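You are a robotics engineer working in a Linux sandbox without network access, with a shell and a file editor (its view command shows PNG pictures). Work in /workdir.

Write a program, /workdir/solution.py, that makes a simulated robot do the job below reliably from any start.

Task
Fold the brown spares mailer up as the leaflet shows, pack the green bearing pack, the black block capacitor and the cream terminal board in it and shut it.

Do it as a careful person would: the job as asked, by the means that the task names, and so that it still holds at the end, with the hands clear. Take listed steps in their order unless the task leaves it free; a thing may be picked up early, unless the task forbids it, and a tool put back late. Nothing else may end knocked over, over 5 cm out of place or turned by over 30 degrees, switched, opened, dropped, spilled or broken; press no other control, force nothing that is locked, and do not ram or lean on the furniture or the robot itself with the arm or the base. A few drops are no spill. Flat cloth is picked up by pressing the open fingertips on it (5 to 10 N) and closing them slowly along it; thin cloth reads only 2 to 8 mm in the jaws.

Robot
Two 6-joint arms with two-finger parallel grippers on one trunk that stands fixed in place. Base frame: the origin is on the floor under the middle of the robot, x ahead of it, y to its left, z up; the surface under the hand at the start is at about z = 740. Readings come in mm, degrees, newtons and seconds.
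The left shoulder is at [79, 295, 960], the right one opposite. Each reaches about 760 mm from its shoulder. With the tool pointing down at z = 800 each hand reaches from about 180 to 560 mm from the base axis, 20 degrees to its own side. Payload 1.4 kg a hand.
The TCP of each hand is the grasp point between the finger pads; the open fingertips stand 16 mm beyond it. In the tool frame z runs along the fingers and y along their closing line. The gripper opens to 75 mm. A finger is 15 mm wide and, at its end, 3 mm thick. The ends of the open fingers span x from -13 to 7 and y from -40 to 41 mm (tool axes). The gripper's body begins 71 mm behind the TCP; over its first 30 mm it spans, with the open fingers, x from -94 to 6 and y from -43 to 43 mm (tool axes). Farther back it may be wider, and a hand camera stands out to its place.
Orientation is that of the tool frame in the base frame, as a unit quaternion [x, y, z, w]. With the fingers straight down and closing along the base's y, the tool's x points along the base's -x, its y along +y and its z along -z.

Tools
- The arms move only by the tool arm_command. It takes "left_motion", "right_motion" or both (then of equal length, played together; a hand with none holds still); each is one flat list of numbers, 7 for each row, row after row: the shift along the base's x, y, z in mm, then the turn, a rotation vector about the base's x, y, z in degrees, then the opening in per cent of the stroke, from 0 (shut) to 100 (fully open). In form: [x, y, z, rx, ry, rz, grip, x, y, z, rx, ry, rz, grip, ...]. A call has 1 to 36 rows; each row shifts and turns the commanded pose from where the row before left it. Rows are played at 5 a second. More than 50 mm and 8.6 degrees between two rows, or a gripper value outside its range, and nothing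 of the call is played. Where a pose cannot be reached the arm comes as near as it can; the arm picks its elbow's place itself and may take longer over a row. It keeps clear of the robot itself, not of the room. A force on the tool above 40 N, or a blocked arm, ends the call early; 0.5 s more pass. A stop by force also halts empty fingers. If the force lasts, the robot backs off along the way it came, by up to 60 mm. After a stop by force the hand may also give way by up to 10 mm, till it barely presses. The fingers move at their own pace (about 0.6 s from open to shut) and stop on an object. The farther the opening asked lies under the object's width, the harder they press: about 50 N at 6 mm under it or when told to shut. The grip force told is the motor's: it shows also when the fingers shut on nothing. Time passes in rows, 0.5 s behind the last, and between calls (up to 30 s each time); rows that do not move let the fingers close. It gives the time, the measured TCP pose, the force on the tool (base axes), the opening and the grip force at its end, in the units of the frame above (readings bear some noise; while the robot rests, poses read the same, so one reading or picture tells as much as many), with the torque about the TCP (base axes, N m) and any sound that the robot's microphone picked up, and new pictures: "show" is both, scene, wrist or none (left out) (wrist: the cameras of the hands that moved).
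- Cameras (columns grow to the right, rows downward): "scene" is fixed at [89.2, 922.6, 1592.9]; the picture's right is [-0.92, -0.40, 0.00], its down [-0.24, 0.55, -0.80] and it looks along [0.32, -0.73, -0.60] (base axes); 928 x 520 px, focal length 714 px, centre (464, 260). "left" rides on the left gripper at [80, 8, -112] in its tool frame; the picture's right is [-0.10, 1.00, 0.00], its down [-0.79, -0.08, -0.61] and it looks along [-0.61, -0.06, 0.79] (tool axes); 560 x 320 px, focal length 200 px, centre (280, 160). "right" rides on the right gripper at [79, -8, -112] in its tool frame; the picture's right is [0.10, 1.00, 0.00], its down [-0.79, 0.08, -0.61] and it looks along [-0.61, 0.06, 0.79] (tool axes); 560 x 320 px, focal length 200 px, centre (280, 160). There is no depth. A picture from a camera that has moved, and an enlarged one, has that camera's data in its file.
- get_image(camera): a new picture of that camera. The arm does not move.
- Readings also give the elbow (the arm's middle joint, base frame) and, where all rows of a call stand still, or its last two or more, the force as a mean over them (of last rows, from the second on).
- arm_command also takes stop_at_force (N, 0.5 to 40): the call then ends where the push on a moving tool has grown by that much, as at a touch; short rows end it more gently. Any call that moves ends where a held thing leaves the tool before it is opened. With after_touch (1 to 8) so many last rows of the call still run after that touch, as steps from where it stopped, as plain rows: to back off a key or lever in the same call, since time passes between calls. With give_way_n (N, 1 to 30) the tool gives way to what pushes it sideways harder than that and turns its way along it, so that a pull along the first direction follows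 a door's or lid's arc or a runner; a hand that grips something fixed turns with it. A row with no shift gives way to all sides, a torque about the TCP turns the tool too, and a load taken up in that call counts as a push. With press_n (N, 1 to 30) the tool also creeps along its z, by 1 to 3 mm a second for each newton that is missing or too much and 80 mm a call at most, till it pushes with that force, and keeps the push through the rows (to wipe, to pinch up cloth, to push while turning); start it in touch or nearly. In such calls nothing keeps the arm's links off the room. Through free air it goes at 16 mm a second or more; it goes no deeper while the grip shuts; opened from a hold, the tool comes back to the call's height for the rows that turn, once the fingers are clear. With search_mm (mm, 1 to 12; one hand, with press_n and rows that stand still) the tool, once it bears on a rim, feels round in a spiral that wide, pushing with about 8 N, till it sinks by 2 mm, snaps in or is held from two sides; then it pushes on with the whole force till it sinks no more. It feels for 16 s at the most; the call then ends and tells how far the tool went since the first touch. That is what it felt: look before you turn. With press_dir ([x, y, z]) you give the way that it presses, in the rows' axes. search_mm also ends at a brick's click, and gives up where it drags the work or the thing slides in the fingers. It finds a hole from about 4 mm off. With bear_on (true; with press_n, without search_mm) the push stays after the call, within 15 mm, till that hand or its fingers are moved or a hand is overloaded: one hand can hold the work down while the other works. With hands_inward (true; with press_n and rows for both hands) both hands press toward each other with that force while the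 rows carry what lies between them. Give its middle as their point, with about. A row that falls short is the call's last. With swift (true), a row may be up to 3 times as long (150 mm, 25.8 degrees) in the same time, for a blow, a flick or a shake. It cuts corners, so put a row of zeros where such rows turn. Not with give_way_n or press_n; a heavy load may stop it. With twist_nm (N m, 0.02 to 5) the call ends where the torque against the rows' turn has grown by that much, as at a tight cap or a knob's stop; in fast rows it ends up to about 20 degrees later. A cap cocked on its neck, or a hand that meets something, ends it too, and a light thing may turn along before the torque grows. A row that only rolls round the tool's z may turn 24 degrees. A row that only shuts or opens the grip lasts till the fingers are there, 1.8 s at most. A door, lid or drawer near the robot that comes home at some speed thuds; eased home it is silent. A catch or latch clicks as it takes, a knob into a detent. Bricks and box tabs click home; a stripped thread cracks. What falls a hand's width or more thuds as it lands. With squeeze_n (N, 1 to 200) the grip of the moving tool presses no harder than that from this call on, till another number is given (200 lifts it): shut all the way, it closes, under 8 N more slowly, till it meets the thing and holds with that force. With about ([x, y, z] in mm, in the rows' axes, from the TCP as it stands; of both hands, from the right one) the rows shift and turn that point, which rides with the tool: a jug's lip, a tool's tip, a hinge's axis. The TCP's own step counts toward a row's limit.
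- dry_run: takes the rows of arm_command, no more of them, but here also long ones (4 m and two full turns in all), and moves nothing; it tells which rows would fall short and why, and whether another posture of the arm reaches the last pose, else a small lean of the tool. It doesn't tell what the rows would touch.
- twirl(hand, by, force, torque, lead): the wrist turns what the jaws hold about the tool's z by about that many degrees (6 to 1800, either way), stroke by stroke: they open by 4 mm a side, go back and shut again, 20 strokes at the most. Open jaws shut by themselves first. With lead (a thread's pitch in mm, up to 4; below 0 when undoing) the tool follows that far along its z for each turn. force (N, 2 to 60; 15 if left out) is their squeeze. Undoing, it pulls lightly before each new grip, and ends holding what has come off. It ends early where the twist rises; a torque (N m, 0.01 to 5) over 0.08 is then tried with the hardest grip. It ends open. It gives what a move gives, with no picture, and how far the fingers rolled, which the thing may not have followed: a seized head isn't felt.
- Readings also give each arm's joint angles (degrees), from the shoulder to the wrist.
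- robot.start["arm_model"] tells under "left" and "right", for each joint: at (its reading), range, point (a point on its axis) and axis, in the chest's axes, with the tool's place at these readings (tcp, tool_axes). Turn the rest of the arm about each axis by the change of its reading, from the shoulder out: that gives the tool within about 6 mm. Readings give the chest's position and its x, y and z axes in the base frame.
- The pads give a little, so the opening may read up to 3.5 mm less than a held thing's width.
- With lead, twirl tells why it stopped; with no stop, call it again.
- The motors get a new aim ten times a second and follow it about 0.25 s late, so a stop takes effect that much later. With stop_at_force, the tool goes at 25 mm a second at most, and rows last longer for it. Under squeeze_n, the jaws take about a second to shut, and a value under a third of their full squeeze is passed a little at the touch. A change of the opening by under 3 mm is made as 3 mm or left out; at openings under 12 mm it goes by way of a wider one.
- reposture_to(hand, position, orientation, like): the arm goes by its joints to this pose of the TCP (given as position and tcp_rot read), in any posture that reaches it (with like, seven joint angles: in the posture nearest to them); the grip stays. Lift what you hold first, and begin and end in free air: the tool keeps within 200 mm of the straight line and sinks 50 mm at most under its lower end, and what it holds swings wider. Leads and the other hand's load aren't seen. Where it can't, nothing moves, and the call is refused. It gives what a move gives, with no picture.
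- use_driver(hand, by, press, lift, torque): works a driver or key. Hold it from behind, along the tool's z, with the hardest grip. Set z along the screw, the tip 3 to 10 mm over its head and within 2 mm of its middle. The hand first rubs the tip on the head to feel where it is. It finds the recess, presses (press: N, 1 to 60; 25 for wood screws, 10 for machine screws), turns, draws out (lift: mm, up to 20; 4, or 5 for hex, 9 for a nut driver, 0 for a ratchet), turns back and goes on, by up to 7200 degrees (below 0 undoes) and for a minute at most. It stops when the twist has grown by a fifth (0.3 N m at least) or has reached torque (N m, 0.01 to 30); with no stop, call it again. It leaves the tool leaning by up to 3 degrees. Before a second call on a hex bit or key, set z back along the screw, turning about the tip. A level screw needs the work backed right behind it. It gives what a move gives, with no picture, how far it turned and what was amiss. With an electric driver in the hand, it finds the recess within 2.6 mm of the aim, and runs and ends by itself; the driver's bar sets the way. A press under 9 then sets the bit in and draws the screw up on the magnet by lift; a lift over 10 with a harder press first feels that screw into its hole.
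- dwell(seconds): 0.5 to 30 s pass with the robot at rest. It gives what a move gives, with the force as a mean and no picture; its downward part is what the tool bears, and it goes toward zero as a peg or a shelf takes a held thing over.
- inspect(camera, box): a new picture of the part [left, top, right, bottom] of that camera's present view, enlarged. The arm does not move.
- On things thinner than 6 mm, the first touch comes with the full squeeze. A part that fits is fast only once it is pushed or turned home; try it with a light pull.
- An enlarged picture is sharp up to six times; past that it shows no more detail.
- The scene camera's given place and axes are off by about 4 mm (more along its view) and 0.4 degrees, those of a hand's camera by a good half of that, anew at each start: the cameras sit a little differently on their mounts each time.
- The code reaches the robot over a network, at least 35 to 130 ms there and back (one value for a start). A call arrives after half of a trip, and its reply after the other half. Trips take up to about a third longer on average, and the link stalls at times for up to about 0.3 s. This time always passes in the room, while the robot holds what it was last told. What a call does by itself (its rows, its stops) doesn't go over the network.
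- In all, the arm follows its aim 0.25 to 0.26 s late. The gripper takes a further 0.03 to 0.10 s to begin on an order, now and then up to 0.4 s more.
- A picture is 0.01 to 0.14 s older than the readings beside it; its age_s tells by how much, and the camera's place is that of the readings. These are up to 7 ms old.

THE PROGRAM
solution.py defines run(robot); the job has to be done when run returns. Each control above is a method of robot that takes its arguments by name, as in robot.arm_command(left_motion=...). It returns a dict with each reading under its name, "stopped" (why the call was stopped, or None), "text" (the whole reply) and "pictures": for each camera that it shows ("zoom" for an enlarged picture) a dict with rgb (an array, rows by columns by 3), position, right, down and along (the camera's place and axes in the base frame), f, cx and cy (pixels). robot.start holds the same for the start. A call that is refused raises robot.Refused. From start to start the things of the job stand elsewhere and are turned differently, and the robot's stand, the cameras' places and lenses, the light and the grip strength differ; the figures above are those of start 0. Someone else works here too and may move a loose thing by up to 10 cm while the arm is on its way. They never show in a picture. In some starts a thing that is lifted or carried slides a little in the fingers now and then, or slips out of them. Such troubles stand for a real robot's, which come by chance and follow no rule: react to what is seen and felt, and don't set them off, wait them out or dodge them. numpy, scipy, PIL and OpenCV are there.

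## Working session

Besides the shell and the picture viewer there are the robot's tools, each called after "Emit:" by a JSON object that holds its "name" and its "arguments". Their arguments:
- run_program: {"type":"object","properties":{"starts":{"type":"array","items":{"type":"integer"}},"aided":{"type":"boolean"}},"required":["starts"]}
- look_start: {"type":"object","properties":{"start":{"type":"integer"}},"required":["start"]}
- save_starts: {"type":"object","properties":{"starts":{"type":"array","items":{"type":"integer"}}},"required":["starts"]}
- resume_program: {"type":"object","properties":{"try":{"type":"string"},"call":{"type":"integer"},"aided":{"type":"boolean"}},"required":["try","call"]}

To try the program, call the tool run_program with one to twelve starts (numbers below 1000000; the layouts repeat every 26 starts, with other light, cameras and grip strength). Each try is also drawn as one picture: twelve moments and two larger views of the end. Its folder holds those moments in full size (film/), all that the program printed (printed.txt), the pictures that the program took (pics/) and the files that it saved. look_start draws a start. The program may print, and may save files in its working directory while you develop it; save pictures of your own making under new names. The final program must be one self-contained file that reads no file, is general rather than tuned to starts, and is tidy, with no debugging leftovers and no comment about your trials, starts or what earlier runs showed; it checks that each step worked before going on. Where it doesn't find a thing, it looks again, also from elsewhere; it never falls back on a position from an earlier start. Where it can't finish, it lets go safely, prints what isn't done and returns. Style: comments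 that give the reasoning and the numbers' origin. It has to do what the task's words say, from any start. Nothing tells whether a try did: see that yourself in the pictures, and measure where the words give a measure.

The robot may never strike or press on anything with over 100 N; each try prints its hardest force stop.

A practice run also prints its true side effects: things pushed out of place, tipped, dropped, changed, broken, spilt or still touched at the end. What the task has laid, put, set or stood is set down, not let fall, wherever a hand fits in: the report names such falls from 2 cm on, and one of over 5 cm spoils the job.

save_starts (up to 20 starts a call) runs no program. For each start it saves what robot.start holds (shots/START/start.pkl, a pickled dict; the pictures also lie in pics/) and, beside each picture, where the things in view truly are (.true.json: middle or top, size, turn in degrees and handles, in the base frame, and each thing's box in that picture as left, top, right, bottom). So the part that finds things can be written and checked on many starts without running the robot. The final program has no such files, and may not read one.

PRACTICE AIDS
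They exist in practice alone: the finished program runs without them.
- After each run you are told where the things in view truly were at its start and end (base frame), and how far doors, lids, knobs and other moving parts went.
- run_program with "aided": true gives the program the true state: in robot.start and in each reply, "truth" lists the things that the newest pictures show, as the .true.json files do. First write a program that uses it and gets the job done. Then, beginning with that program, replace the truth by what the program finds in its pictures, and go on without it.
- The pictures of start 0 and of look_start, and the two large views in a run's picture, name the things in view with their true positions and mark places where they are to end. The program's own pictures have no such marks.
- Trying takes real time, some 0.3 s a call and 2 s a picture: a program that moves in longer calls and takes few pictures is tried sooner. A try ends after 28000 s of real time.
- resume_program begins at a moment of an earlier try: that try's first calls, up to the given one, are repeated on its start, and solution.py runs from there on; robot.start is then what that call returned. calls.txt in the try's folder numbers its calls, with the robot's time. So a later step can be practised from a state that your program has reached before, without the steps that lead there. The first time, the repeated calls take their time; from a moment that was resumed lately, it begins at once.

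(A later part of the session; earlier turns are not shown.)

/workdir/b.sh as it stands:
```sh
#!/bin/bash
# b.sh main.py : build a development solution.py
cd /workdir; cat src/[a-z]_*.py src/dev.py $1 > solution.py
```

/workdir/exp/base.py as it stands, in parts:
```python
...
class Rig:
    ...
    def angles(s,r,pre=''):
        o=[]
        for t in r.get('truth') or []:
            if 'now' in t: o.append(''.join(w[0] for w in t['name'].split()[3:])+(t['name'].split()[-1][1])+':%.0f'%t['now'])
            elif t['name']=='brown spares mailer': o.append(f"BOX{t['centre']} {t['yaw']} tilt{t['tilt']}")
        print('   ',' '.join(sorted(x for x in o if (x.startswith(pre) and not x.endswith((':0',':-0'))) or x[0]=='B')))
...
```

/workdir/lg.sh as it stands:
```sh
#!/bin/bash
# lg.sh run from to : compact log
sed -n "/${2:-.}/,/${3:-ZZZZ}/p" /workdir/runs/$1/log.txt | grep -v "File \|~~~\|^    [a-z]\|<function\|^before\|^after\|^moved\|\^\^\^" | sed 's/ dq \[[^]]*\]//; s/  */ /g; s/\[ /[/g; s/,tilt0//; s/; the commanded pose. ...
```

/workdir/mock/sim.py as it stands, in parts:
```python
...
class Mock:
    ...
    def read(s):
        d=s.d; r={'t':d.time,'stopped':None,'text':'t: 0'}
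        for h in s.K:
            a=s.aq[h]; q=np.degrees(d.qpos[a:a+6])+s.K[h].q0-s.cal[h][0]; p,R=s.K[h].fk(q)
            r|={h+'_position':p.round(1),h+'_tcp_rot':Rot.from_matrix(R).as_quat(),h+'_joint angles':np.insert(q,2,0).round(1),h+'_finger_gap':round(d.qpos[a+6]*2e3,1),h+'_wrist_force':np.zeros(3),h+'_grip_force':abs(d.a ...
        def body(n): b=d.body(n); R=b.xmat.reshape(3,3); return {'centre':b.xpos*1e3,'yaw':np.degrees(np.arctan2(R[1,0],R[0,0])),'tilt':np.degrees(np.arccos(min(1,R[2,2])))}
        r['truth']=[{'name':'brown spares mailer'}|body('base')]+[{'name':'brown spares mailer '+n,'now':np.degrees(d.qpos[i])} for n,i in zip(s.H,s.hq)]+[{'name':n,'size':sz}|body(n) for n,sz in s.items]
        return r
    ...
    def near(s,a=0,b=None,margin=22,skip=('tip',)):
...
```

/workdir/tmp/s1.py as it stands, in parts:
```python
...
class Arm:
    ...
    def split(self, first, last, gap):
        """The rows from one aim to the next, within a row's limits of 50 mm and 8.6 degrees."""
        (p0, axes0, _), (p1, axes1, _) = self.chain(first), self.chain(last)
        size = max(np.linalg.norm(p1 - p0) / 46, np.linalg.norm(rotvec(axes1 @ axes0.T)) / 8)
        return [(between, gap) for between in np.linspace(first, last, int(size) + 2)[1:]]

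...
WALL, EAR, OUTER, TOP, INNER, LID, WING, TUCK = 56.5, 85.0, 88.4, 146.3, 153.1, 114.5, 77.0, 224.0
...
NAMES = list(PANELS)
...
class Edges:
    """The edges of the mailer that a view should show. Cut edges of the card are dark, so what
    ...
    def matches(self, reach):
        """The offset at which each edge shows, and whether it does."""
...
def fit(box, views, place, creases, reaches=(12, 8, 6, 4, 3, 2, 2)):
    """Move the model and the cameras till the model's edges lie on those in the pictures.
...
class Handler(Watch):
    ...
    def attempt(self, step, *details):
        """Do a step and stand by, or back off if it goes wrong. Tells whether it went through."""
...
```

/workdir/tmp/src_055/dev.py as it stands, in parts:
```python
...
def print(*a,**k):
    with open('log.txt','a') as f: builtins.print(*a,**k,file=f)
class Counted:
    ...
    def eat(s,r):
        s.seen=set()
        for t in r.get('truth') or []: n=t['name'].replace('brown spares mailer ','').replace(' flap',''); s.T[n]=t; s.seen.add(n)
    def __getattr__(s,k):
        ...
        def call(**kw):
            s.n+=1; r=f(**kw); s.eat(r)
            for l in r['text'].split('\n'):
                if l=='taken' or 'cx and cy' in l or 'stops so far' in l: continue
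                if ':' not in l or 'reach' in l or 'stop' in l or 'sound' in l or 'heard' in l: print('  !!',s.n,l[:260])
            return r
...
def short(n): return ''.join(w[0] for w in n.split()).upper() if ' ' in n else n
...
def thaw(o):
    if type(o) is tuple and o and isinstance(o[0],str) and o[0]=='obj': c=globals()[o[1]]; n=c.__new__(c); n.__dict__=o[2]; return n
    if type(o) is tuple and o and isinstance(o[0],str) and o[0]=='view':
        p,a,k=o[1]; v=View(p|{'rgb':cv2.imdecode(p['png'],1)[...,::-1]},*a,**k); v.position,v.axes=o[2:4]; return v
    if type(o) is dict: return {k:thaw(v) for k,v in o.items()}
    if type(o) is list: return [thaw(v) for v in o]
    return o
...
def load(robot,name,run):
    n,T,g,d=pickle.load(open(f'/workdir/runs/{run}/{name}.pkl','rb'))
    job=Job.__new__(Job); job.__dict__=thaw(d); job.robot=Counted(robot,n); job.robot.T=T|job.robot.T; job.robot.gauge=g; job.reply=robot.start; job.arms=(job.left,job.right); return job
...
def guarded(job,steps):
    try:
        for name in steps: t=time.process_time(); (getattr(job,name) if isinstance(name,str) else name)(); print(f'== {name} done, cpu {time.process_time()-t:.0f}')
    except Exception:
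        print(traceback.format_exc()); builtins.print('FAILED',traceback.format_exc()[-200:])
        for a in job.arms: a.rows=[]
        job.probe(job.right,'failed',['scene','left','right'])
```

```bash
cd /workdir; for s in 2 4; do echo "=== $s"; ./lg.sh 056_start$s 'calibrated' 'CHECKPOINT placed' | grep -v "spot\|err \|grip miss\|opening\|^ flat" | cut -c1-210; done; echo; for s in 18 15; do grep -n -B3 -A3 "40 N\|force" runs/056_start$s/log.txt | head -24 | cut -c1-260; done
```

```text
=== 2

[calibrated] c17 t64 box(451,-121,-14) 
 green [427.1 246.5 749. ] yaw -97.0 in box [-112.3 351.3 9. ] -83 tilt 0
 black [525.1 329.5 750. ] yaw -167.0 in box [-37.3 455.5 10. ] -153 tilt 0
 cream [408.1 -277.5 751. ] yaw -122.0 in box [-4. -161.8 11. ] -108 tilt 0
edge 245.0 goal (382-5j)
 gains [240, 357, 358] best 7
 !! 24 left hand OOR: row 13 (row 13: the arm would meet the other arm; short by 36.0 mm and 3.0 degrees)
TROUBLE Stopped('an arm fell short of its pose')
 gains [240, 0, 723] best 6
 gains [240, 0, 0] best 5
 gains [0, 0, 0] best 0
[flat] c59 t157 box(451,-121,-14) 
 green [380.1 349.5 749. ] yaw -82.0 in box [-182.8 439.8 9. ] -68 tilt 0
 cream [489.1 -355.5 751. ] yaw -96.0 in box [93.5 -217.9 11. ] -82 tilt 0
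 push right (137.3-80j) 15 0 -> 354 -27 -41
[flat] c65 t172 box(352,-33,-45) 
 push right (-125.8+182j) 35 70 -> 387 -52 -79
 !! 67 stopped in row 11 (right hand): the force on the tool passed its limit at 40 N (the readings are from after the stop)
TROUBLE Stopped('stopped in row 11 (right hand): the force on the tool passed its limit at 40 N (the readings are from after the stop)
 !! 69 right hand OOR: row 9 (row 9: the arm would meet the other arm; short by 13.0 mm and 0.0 degrees)
Traceback (most recent call last):
<run_path>.Stopped: stopped in row 11 (right hand): the force on the tool passed its limit at 40 N (the readings are from after the stop)

During handling of the above exception, another exception occurred:

Traceback (most recent call last):
Refused: it found no way there; nothing moved

[failed] c73 t186 box(358,-45,-50)   r tip [-104.9 156.9 139.9] miss [2.8 1.5 10.1] F [0.2 -3.3 3.3] gap 15.2
=== 4

[calibrated] c17 t61 box(423,166,-63) 
 green [371.8 507.3 749. ] yaw -166.0 in box [-327. 109.4 9. ] -103 tilt 0
 black [498.8 406.3 750. ] yaw -1.0 in box [-179.3 176.7 10. ] 62 tilt 0
 cream [574.8 -67.7 751. ] yaw -67.0 in box [277.5 29.2 11. ] -4 tilt 0
edge 285.0 goal (382-5j)
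 gains [0, 6, 930] best 68
 gains [0, 6, 0] best 54
[flat] c34 t114 box(423,166,-63) 
 cream [615.8 -317.7 751. ] yaw -93.0 in box [518.9 -47.8 11. ] -30 tilt 0
 push left (-105+207.7j) 15 0 -> 341 31 -73
[flat] c41 t131 box(335,41,-69) 
 push left (-137.3+80j) -5 0 -> 363 7 -82
 !! 45 stopped in row 4 (left hand): the force on the tool passed its limit at 40 N (the readings are from after the stop)
TROUBLE Stopped('stopped in row 4 (left hand): the force on the tool passed its limit at 40 N (the readings are from after the stop)
[flat] c53 t145 box(335,41,-69) 
 push left (-137.3+80j) -5 0 -> 374 -13 -89
[flat] c59 t158 box(370,-14,-89) 
 push left (-165-53.3j) -5 0 -> 377 -14 -92
[flat] c64 t168 box(380,-15,-94) 
== set_out done, cpu 60
CHECKPOINT placed call 64

49-== set_out done, cpu 91
50-CHECKPOINT placed call 77
51-== <function run.<locals>.<lambda> at 0x7fc86c6f28e0> done, cpu 0
52:lean 5 force 18.0 landed 7.3 -5.6
53-slid 2 -7.5 -1.4
54:  !! 85 stopped in row 1 (right hand): the force on the tool passed its limit at 40 N (the readings are from after the stop); the commanded pose is now the measured one
55:TROUBLE Stopped('stopped in row 1 (right hand): the force on the tool passed its limit at 40 N (the readings are from after the stop); the commanded pose is now the measured one')
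56-[look FW] c93 t243 box(422,0,-89,tilt0) 
57-      share 0.91 (421,0,-89) FW5 | d(-0.1,0.3,-0.2) FW+4
58-RETRY ['front wall']
59-CHECKPOINT retry93 call 93
60:lean 15 force 20.0 landed 8.1 -5.3
61-slid 2 -8.0 -0.5
62-gap 74.2 miss [0.3 3.2 3.8]
63-[rolled] c102 t263 box(435,3,-89,tilt0) FW47
--
65-[look FW] c107 t269 box(435,3,-89,tilt0) FW21
66-      share 0.98 (435,3,-89) FW22 | d(0.1,-0.3,0.3) 
67-CHECKPOINT prised call 107
68:lean 40 force 10.8 landed 5.0 0.2
69-slid 5 -3.2 0.2
70-gap 73.1 miss [ 1.9 -4.3  1.7]
71-[rolled] c119 t292 box(434,1,-89,tilt0) LLW4
--
52-== set_out done, cpu 63
53-CHECKPOINT placed call 85
54-== <function run.<locals>.<lambda> at 0x7f475e1b28e0> done, cpu 0
55:lean 0 force 18.0 landed 6.2 -5.1
56-slid 2 -4.1 -2.8
57:  !! 90 stopped in row 1 (right hand): the force on the tool passed its limit at 40 N (the readings are from after the stop); the commanded pose is now the measured one
58:TROUBLE Stopped('stopped in row 1 (right hand): the force on the tool passed its limit at 40 N (the readings are from after the stop); the commanded pose is now the measured one')
59-[look FW] c98 t219 box(387,-19,-86,tilt0) 
60-      share 0.85 (388,-18,-86) FW3 | d(0.8,1.2,0.3) FW+3
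61-RETRY ['front wall']
62-CHECKPOINT retry98 call 98
63:lean 5 force 20.0 landed 8.6 -3.8
64-slid 2 -5.4 0.5
65-gap 74.3 miss [ 2.4 -1.8  1.5]
66-[rolled] c106 t238 box(397,-16,-86,tilt0) FW20
--
68-[look FW] c111 t245 box(397,-16,-86,tilt0) 
69-      share 0.93 (397,-15,-86) FW20 | d(0.3,1.1,0.3) 
70-CHECKPOINT prised call 111
71:lean 35 force 12.3 landed 5.2 -0.4
72-slid 3 -3.5 -0.0
73-gap 71.8 miss [ 3.8 -3.7  3.1]
74-[rolled] c121 t261 box(396,-18,-86,tilt0) LLW14
--
```

```bash
cd /workdir; python3 - <<'E'
s=open('src/dev.py').read()
s=s.replace("""            s.n+=1; r=f(**kw); s.eat(r)
""","""            s.n+=1; r=f(**kw); s.eat(r)
            if 'left_position' in r:
                with open('trace.pkl','ab') as o: pickle.dump((s.n,k,kw,{a:b for a,b in r.items() if a not in('pictures','truth')}),o)
""")
open('src/dev.py','w').write(s)
E
cat > t/r.py <<'E'
def run(robot):
    job=load(robot,'placed','056_start15')
    guarded(job,[lambda:job.attempt(job.prise,job.right,(45,-WALL),-Y,57.8,0)])
E
./b.sh t/r.py; cat > tmp/tr.py <<'E'
import pickle,sys,numpy as np
np.set_printoptions(precision=1,suppress=True,linewidth=200)
def trace(run):
    o=[]
    with open(f'/workdir/runs/{run}/trace.pkl','rb') as f:
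        while 1:
            try: o.append(pickle.load(f))
            except EOFError: return o
if __name__=='__main__':
    a,b=int(sys.argv[2]),int(sys.argv[3])
    for n,k,kw,r in trace(sys.argv[1]):
        if a<=n<=b:
            for h in('left','right'):
                if h+'_motion' in kw: print(n,h[0],len(kw[h+'_motion'])//7,'p',np.array(r[h+'_position']),'F',np.array(r[h+'_wrist_force']),'q',np.delete(r[h+'_joint angles'],2),'gap',r[h+'_finger_gap'],(r['stopped'] or '')[:50])
E
```

```text
(no output)
```

Emit:
{"name": "resume_program", "arguments": {"try": "056_start15", "call": 85, "aided": true}}

```text
start 15: the program ran to its end; ended at 221 s after 13 calls; force stops 1, the hardest at 40 N; side effects: none; picture: runs/057_start15/film.png
truly, at the start (base frame, mm): brown spares mailer middle [395.0, 125.0, 742.0], turned -71.0 degrees; green bearing pack middle [389.0, 307.0, 752.0], turned 154.0 degrees; brown spares mailer inside top [399.0, 126.0, 743.0], turned -71.0 degrees; black block capacitor middle [506.0, 294.0, 753.0], turned 8.0 degrees; cream terminal board middle [355.0, -271.0, 751.0], turned -39.0 degrees; brown spares mailer left outer wall middle [358.0, 236.0, 742.0], turned to -0.0 degrees (shut 90.0, open 0.0); brown spares mailer left wall top middle [347.0, 267.0, 742.0], turned to 0.0 degrees (shut 90.0, open 0.0); brown spares mailer left front ear middle [280.0, 202.0, 742.0], turned to -0.0 degrees (shut 90.0, open 0.0); brown spares mailer right front ear middle [351.0, -6.0, 742.0], turned to -0.0 degrees (shut 90.0, open 0.0); brown spares mailer left inner wall middle [337.0, 297.0, 741.0], turned to 0.0 degrees (shut 90.0, open 0.0); brown spares mailer left back ear middle [440.0, 256.0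, 742.0], turned to 0.0 degrees (shut 90.0, open 0.0); brown spares mailer front wall middle [315.0, 98.0, 742.0], turned to -0.0 degrees (shut 90.0, open 0.0); brown spares mailer right outer wall middle [433.0, 14.0, 742.0], turned to 0.0 degrees (shut 90.0, open 0.0); brown spares mailer right wall top middle [443.0, -17.0, 742.0], turned to -0.0 degrees (shut 90.0, open 0.0); brown spares mailer right inner wall middle [454.0, -47.0, 742.0], turned to -0.0 degrees (shut 90.0, open 0.0); brown spares mailer back wall middle [477.0, 152.0, 742.0], turned to 0.0 degrees (shut 90.0, open 0.0)
truly, at the end (base frame, mm): brown spares mailer middle [386.0, -27.0, 742.0], turned -86.0 degrees; green bearing pack middle [535.0, 379.0, 749.0], turned -169.0 degrees; brown spares mailer inside top [390.0, -27.0, 743.0], turned -86.0 degrees; black block capacitor middle [331.0, 380.0, 750.0], turned 18.0 degrees; cream terminal board middle [511.0, -345.0, 751.0], turned -5.0 degrees; brown spares mailer right front ear middle [310.0, -143.0, 742.0], turned to 0.2 degrees (shut 90.0, open 0.0); brown spares mailer right inner wall middle [399.0, -209.0, 742.0], turned to 0.0 degrees (shut 90.0, open 0.0); brown spares mailer right wall top middle [397.0, -177.0, 742.0], turned to 0.0 degrees (shut 90.0, open 0.0); brown spares mailer right outer wall middle [395.0, -145.0, 742.0], turned to 0.2 degrees (shut 90.0, open 0.0); brown spares mailer left inner wall middle [374.0, 154.0, 742.0], turned to 0.1 degrees (shut 90.0, open 0.0); brown spares mailer left wall top middle [376.0, 122.0, 742.0], turned to -0.1 degrees (shut 90.0, open 0.0); brown spares mailer left front ear middle [295.0, 76.0, 742.0], turned to 0.1 degrees (shut 90.0, open 0.0); brown spares mailer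 left outer wall middle [378.0, 90.0, 742.0], turned to 0.0 degrees (shut 90.0, open 0.0); brown spares mailer front wall middle [301.0, -33.0, 742.0], turned to 0.6 degrees (shut 90.0, open 0.0); brown spares mailer right back ear middle [478.0, -131.0, 742.0], turned to 0.2 degrees (shut 90.0, open 0.0); brown spares mailer left back ear middle [463.0, 88.0, 742.0], turned to 0.1 degrees (shut 90.0, open 0.0)
truly, parts that move: brown spares mailer left outer wall turns from 90 (shut) to 0 (open) degrees: -0 at the start, -0 to -0 on the way, 0 at the end; brown spares mailer left wall top turns from 90 (shut) to 0 (open) degrees: 0 at the start, -0.1 to 0 on the way, -0.1 at the end; brown spares mailer left front ear turns from 90 (shut) to 0 (open) degrees: -0 at the start, -0 to 0.1 on the way, 0.1 at the end; brown spares mailer right front ear turns from 90 (shut) to 0 (open) degrees: -0 at the start, -0 to 0.2 on the way, 0.2 at the end; brown spares mailer left inner wall turns from 90 (shut) to 0 (open) degrees: 0 at the start, 0 to 0.1 on the way, 0.1 at the end; brown spares mailer left back ear turns from 90 (shut) to 0 (open) degrees: 0 at the start, 0 to 0.2 on the way, 0.1 at the end; brown spares mailer front wall turns from 90 (shut) to 0 (open) degrees: -0 at the start, -0 to 0.6 on the way, 0.6 at the end; brown spares mailer right outer wall turns from 90 (shut) to 0 (open) degrees: 0 at the start, 0 to 0.2 on the way, 0.2 at the end
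```

```bash
cd /workdir; python3 tmp/tr.py 057_start15 0 999; cat runs/057_start15/log.txt | cut -c1-200
```

```text
86 r 11 p [296.4 -74.  766.6] F [-3.5 -5.2  1.5] q [ 51.5  31.3 118.   25.7  94.5 -45.4] gap 75.0 
87 r 1 p [301.3 -70.6 768.4] F [-0.5 -1.5 -2.7] q [ 51.2  31.2 117.6  25.1  94.6 -45.3] gap 75.0 
88 r 1 p [299.7 -73.4 769.3] F [ 3.1  5.4 -1.9] q [ 51.1  30.9 117.7  25.8  94.6 -45.3] gap 75.0 
89 r 1 p [297.1 -75.7 767.1] F [-0.1  1.5  3.4] q [ 51.1  31.  118.3  25.4  94.4 -45.2] gap 75.0 
90 r 3 p [296.3 -74.7 754.7] F [-1.7 -0.7  2.2] q [ 51.1  32.9 118.8  22.9  93.9 -45.2] gap 75.0 
91 r 1 p [307.1 -70.1 759.4] F [-4.2 -3.2  1.8] q [ 50.5  32.9 117.4  22.9  94.4 -46.1] gap 75.0 
92 r 6 p [307.8 -72.2 754.2] F [-4.  -1.6 17.8] q [ 48.9  35.7 113.4  27.9  91.4 -47.8] gap 75.0 
93 r 4 p [309.2 -71.5 756. ] F [-0.1 -0.4  1.4] q [ 48.9  35.5 113.2  28.   91.8 -47.8] gap 72.2 stopped in row 1 (right hand): the force on the to
94 l 4 p [ 295.2  219.4 1049.9] F [-1.8 -0.2 -2.2] q [ 16.4 -10.6  97.7  76.3  77.2 -36.7] gap 75.0 
95 r 8 p [309.4 -64.1 912.4] F [ 0.1 -0.4 -2.5] q [ 49.6  17.6  99.5  56.6  91.8 -47. ] gap 75.0 
98 r 3 p [ 296.9 -219.8 1038.4] F [-3.9  0.6 -4.6] q [ 16.   -8.3  98.2  76.4  77.  -36.7] gap 75.0 
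lean 0 force 18.0 landed 8.0 -4.0
slid 2 -3.3 -0.6
  !! 93 stopped in row 1 (right hand): the force on the tool passed its limit at 40 N (the readings are from after the stop); the commanded pose is now the measured one
TROUBLE Stopped('stopped in row 1 (right hand): the force on the tool passed its limit at 40 N (the readings are from after the stop); the commanded pose is now the measured one')
== <function run.<locals>.<lambda> at 0x7f881115e840> done, cpu 0
```

```bash
cd /workdir; for s in 15 5 0 22 11 12 8 18; do echo "=== $s"; ./lg.sh 056_start$s 'CHECKPOINT ears' 'CHECKPOINT s2' | grep "^\[under\|^\[prop\|^\[rol\|^\[pin\|^\[down\|click" | head -14 | python3 -c "
import sys,re
for l in sys.stdin:
    m=re.match(r'\[(\w+)( -?\d+)?\] c\d+ t\d+ box\([^)]*\)(.*?) (.) tip \[(.*?)\] miss \[(.*?)\] F \[(.*?)\] gap (.*)',l)
    if not m: print('CLICK',end=' '); continue
    a=' '.join(w for w in m[3].split() if re.match('[LR](IW|WT|OW)|FW|BW',w))
    r=lambda s:','.join('%.0f'%float(x) for x in s.split())
    print(('\n' if m[1]=='under' else '')+m[1][:4],a,*(['('+r(m[5])+')','g%.0f'%float(m[8])] if m[1]!='under' else []),end=' | ')
print()"; done
```

```text
=== 15

unde FW84 LIW22 LOW2 LWT2 | prop BW84 LIW59 LOW90 LWT39 (75,-21,42) g63 | roll LIW118 LWT45 (85,-22,19) g32 | pinc LIW124 LWT54 (94,-22,20) g10 | down LIW120 LWT60 (96,-23,18) g12 | down  (97,-23,19) g16 | down  (98,-23,18) g22 | 
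unde BW77 | prop BW80 LIW78 LOW78 (76,-24,39) g63 | roll BW85 LIW115 LOW90 LWT48 (85,-22,18) g32 | pinc LIW122 LWT57 (94,-25,17) g8 | down LIW120 LWT60 (96,-25,18) g11 | down  (96,-25,19) g16 | down ROW2 (98,-25,18) g22 | 
=== 5

unde FW86 LIW14 LOW4 LWT3 | prop BW89 LIW29 LOW89 LWT66 (75,-23,44) g63 | roll LIW60 LOW90 LWT98 (77,-21,23) g32 | pinc BW87 LIW97 LWT73 (85,-20,24) g16 | down LIW109 LWT71 (89,-23,21) g12 | CLICK down LIW100 LWT80 (90,-24,21) g16 | 
unde RIW15 ROW3 RWT3 | prop RIW32 ROW90 RWT60 (73,-16,46) g63 | roll RIW59 RWT99 (75,-18,25) g32 | pinc RIW97 RWT73 (87,-18,25) g16 | down RIW110 RWT70 (92,-19,23) g12 | CLICK down RIW100 RWT81 (93,-18,23) g16 | 
=== 0

unde FW88 LIW19 LOW2 LWT2 | prop BW91 LIW42 LOW90 LWT51 (73,-20,45) g63 | roll LIW59 LWT99 (77,-19,25) g32 | pinc BW90 LIW96 LWT74 (85,-20,25) g16 | down LIW104 LWT76 (90,-20,23) g12 | CLICK down LIW100 LWT80 (92,-21,22) g16 | 
unde BW88 RIW12 ROW3 RWT4 | prop RIW27 ROW90 RWT62 (70,-18,46) g63 | roll RIW59 RWT99 (74,-18,26) g32 | pinc RIW95 RWT74 (86,-18,26) g16 | down RIW110 RWT70 (91,-19,24) g12 | CLICK down RIW100 RWT81 (92,-19,23) g16 | 
=== 22

unde FW85 LIW14 LOW2 LWT3 | prop BW90 LIW32 LOW89 LWT62 (73,-21,43) g63 | roll LIW60 LWT98 (74,-19,24) g31 | pinc BW88 LIW80 LWT85 (84,-19,25) g19 | down LIW96 LWT74 (87,-21,22) g18 | down LIW106 (91,-20,20) g16 | CLICK down LIW100 LWT80 (92,-21,20) g21 | 
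unde RIW13 ROW4 RWT3 | prop RIW27 ROW90 RWT65 (72,-20,46) g63 | roll RIW60 RWT99 (74,-20,25) g31 | pinc RIW78 RWT86 (89,-21,24) g20 | down RIW95 RWT74 (90,-22,21) g19 | down RIW105 (95,-22,19) g17 | 
=== 11

unde FW84 LIW16 LOW3 LWT3 | prop BW90 LIW32 LOW90 LWT60 (76,-21,44) g63 | roll LIW65 LWT94 (82,-20,22) g33 | pinc BW86 LIW87 LWT80 (90,-21,22) g19 | down LIW111 LWT69 (96,-22,19) g13 | CLICK down LIW101 LWT80 (96,-24,19) g16 | 
unde RIW15 ROW2 RWT2 | prop RIW34 ROW90 RWT58 (72,-20,46) g63 | roll RIW61 RWT98 (75,-21,21) g33 | pinc RIW89 RWT78 (88,-22,23) g19 | down RIW105 RWT75 (92,-24,19) g12 | CLICK down RIW100 RWT81 (94,-25,19) g16 | 
=== 12

unde FW88 LIW14 LOW3 LWT4 | prop BW91 LIW32 LOW89 LWT63 (74,-19,44) g63 | roll LIW60 LWT98 (75,-18,23) g32 | pinc BW87 LIW100 LWT72 (88,-20,24) g15 | CLICK down LWT80 (90,-22,21) g12 | 
unde RIW12 ROW3 RWT4 | prop RIW24 ROW90 RWT66 (72,-19,45) g63 | roll RIW60 RWT99 (75,-22,22) g32 | pinc RIW99 RWT72 (87,-21,23) g15 | down RIW102 RWT79 (88,-23,21) g10 | CLICK down RIW100 RWT81 (89,-22,20) g15 | 
=== 8

unde FW88 LIW12 LOW3 LWT2 | prop BW90 LIW26 LOW90 LWT67 (74,-21,44) g63 | roll LIW59 LWT99 (78,-21,25) g32 | pinc BW86 LIW78 LWT86 (87,-21,26) g20 | down LIW88 LWT79 (88,-23,24) g20 | down LIW109 LWT71 (94,-22,23) g17 | CLICK down LIW100 LWT80 (95,-22,23) g20 | 
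=== 18

unde LIW12 | prop BW88 LIW36 LOW90 LWT57 (73,-18,44) g63 | roll BW90 LIW59 LWT99 (79,-22,24) g33 | pinc LIW95 LWT74 (88,-22,23) g16 | down LIW109 LWT71 (94,-22,22) g12 | CLICK down LIW100 LWT80 (96,-21,22) g16 | 
unde BW88 LIW99 RIW13 RWT3 | prop RIW28 ROW90 RWT65 (73,-20,44) g63 | roll RIW59 RWT99 (76,-18,25) g32 | pinc RIW87 RWT80 (82,-16,26) g17 | down RIW92 RWT76 (83,-18,24) g18 | down RIW106 RWT74 (88,-18,22) g16 | CLICK 
```

```bash
cd /workdir
cat > tmp/v1.py <<'E'
import sys,glob,re,os
exec(''.join(open(f).read() for f in sorted(glob.glob('/workdir/src/[a-z]_*.py'))+['/workdir/src/dev.py'])); print=builtins.print
def rec(f): return thaw(pickle.load(open(f,'rb')))
def draw(box,views,name='/workdir/tmp/m.png',more=()):
    rows=[]
    for b in (box,*more):
        I=[]
        for v in views:
            im=cv2.imdecode(v.args[0]['png'],1); k=560/im.shape[1]; im=cv2.resize(im,None,fx=k,fy=k); e=Edges(b,v)
            if len(e.points):
                px=max(1.5,2*np.median(e.scale)); off,found=e.matches(px); ok=found&(np.abs(off)<.6*px+.4)
                for p,o,fr in zip(e.pixels,ok,e.free): cv2.circle(im,tuple(int(x) for x in p*k),1,((0,255,0) if o else (0,0,255)) if fr else ((255,255,0) if o else (255,0,255)),-1)
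            I.append(np.pad(im[:400],((0,max(0,400-len(im))),(0,0),(0,0))))
        rows.append(np.hstack(I))
    cv2.imwrite(name,np.vstack(rows))
E
cat > tmp/v2.py <<'E'
exec(open('/workdir/tmp/v1.py').read())
for s in (18,11,5,0,1,4,6,8,12,15,22):
    for f in sorted(glob.glob(f'/workdir/runs/056_start{s}/look*.pkl')):
        D=pickle.load(open(f,'rb')); t=thaw(D['true']); b=thaw(D['found']); p=thaw(D['box'])
        bad=[f'{short(n)}{t.angles[n]:.0f}:{b.angles[n]:.0f}'+('*' if n in D['loose'] else '') for n in NAMES if abs(b.angles[n]-t.angles[n])>11]
        if bad: print(s,f[-7:-4],' '.join(map(short,D['expected'])),'|',*bad)
E
OMP_NUM_THREADS=1 timeout 300 python3 tmp/v2.py | awk 'NR%1==0' | cut -c1-120 | head -120
```

```text
18 180 BW | BW144:81* lid-22:-6* LBE-21:-4
18 196 FW | FW146:86*
18 316 ROW RWT RIW | lid-28:-12
18 319 ROW RWT RIW | lid-28:-14
18 323 ROW RWT RIW | lid-28:-15 ROW90:118* RWT81:2 RIW99:10
18 327 ROW RWT RIW | lid-28:-11 ROW90:75* RWT81:2 RIW99:10
11 126 BW | BW137:77* lid-18:-5*
11 412 lid tuck | tuck73:95*
11 451 lid tuck | lid33:90* tuck108:84*
11 454 lid tuck | lid33:90* tuck108:90*
11 458 lid tuck | lid33:90* tuck108:90*
11 462 lid tuck | lid33:90* tuck108:90*
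5 140 BW | BW138:78* lid-16:-4*
5 162 FW | FW144:86*
0 154 BW | BW136:77* lid-13:1*
0 179 FW | FW147:87* RFE-14:-1 LFE-14:-2
0 193 RFE RBE | LFE-14:-1
0 210 RIW | LFE-14:-2
0 227 RIW | LFE-14:-1
0 301 LOW LWT LIW | FW88:77
1 161 BW | BW136:77* lid-16:-3*
1 264 LOW LWT LIW | FW67:79 LFE93:82 LWT30:83 LIW27:98
1 267 LOW LWT LIW | LWT30:83 LIW27:98
1 290 LOW LWT LIW | LBE89:75 LOW74:57* LWT37:83 LIW27:99
1 293 LOW LWT LIW | LBE89:74 LOW74:59* LWT37:82 LIW27:98
1 303 LOW LWT LIW | LBE89:74 LWT37:82 LIW27:98
1 306 LOW LWT LIW | LBE89:74 LWT37:82 LIW27:98
1 322 LOW LWT LIW | LBE89:75 LOW74:58* LWT37:82 LIW27:98
4 119 BW | BW137:77* lid-17:-3*
4 146 FW | FW151:66* RFE-22:-0 LFE-22:-1
4 164 FW | RFE-22:-0 LFE-22:-1
4 183 FW | FW113:65* RFE-22:-0 LFE-22:-1
4 200 FW | RFE-22:-0 LFE-22:-1
6 161 BW | BW137:78* lid-12:1*
6 185 FW | FW146:87* RFE-13:-0
6 236 LFE LBE | FW79:91* LFE90:-1*
6 239 LFE LBE | FW79:93* LFE90:-0*
6 257 LFE LBE | FW79:91* LFE90:-0*
6 260 LFE LBE | FW79:93* LFE90:-0*
6 276 LFE LBE | FW79:90* BW8:-3* LFE90:-1*
6 279 LFE LBE | FW79:93* LFE90:-1*
8 221 BW | BW136:77* lid-14:1*
8 236 FW | FW147:87* RFE-13:0 LFE-13:-0
8 248 RFE RBE | LFE-13:-2
12 184 BW | BW139:80* lid-15:0*
12 199 FW | RFE-13:-1 LFE-13:1
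12 212 RFE RBE | LFE-13:-1
12 225 RIW | LFE-13:-2
12 294 ROW RWT RIW | lid-26:-3
12 297 ROW RWT RIW | lid-26:-3
12 301 ROW RWT RIW | lid-26:-3
12 305 ROW RWT RIW | FW89:76 lid-26:-1
15 156 BW | BW136:76*
15 323 LOW LWT LIW | LWT33:81 LIW69:97
15 348 LOW LWT LIW | LWT34:82 LIW70:98
15 351 LOW LWT LIW | LWT34:83 LIW70:99
15 355 LOW LWT LIW | LWT34:81 LIW70:98
15 359 LOW LWT LIW | LOW52:90* LWT34:80 LIW70:97
22 135 BW | BW138:79* lid-14:2*
22 155 FW | FW143:85*
22 439 lid tuck | lid78:91*
```

```bash
cd /workdir; ./lg.sh 056_start8 'CHECKPOINT ears' | grep "^\[look" | cut -c1-200; cat > tmp/v3.py <<'E'
exec(open('/workdir/tmp/v1.py').read())
rows=[]
for a in sys.argv[1:]:
    s,n=a.split(':'); D=rec(f'/workdir/runs/056_start{s}/look{int(n):03d}.pkl'); box=D['found']; views=D['views']
    fit(box,views,(4,2),{n:2 for n in NAMES[1:]},(6,4,3,2,2))
    draw(box,views); rows.append(cv2.imread('/workdir/tmp/m.png'))
cv2.imwrite('/workdir/tmp/m.png',np.vstack(rows))
E
ls runs/056_start8/look3*; OMP_NUM_THREADS=1 timeout 300 python3 tmp/v3.py 18:316 4:146 8:$(ls runs/056_start8/look*.pkl | tail -4 | head -1 | grep -o '[0-9]*.pkl' | cut -c1-3)
```

```text
[look LOW LWT LIW] c317 t665 box(418,14,-93) RLW0  share 0.53 (418,14,-93) LOW90 LWT82 LIW98 | d(0.4,-0.1,0.4) BW-9 RIW+3 LFE-5 LBE-6
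[look LOW LWT LIW] c320 t665 box(418,14,-93)   share 0.55 (410,12,-91) LOW90 LWT82 LIW98 | d(-7.3,-1.3,2.2) FW-10 BW-4 LFE-5 LBE-6 LLW-4
[look LOW LWT LIW] c324 t674 box(418,14,-93)   share 0.35 (391,15,-90) LOW90 LWT82 LIW98 | d(-27.0,1.8,3.0) FW-9 BW-11 LFE-5 LBE-5 LLW-5
[look LOW LWT LIW] c328 t678 box(418,14,-93)   share 0.21 (388,10,-85) LOW90 LWT82 LIW98 | d(-29.6,-3.3,7.6) FW-9 BW-10 RIW+3 LFE-5 LBE-6
runs/056_start8/look317.pkl
runs/056_start8/look320.pkl
runs/056_start8/look324.pkl
runs/056_start8/look328.pkl
```

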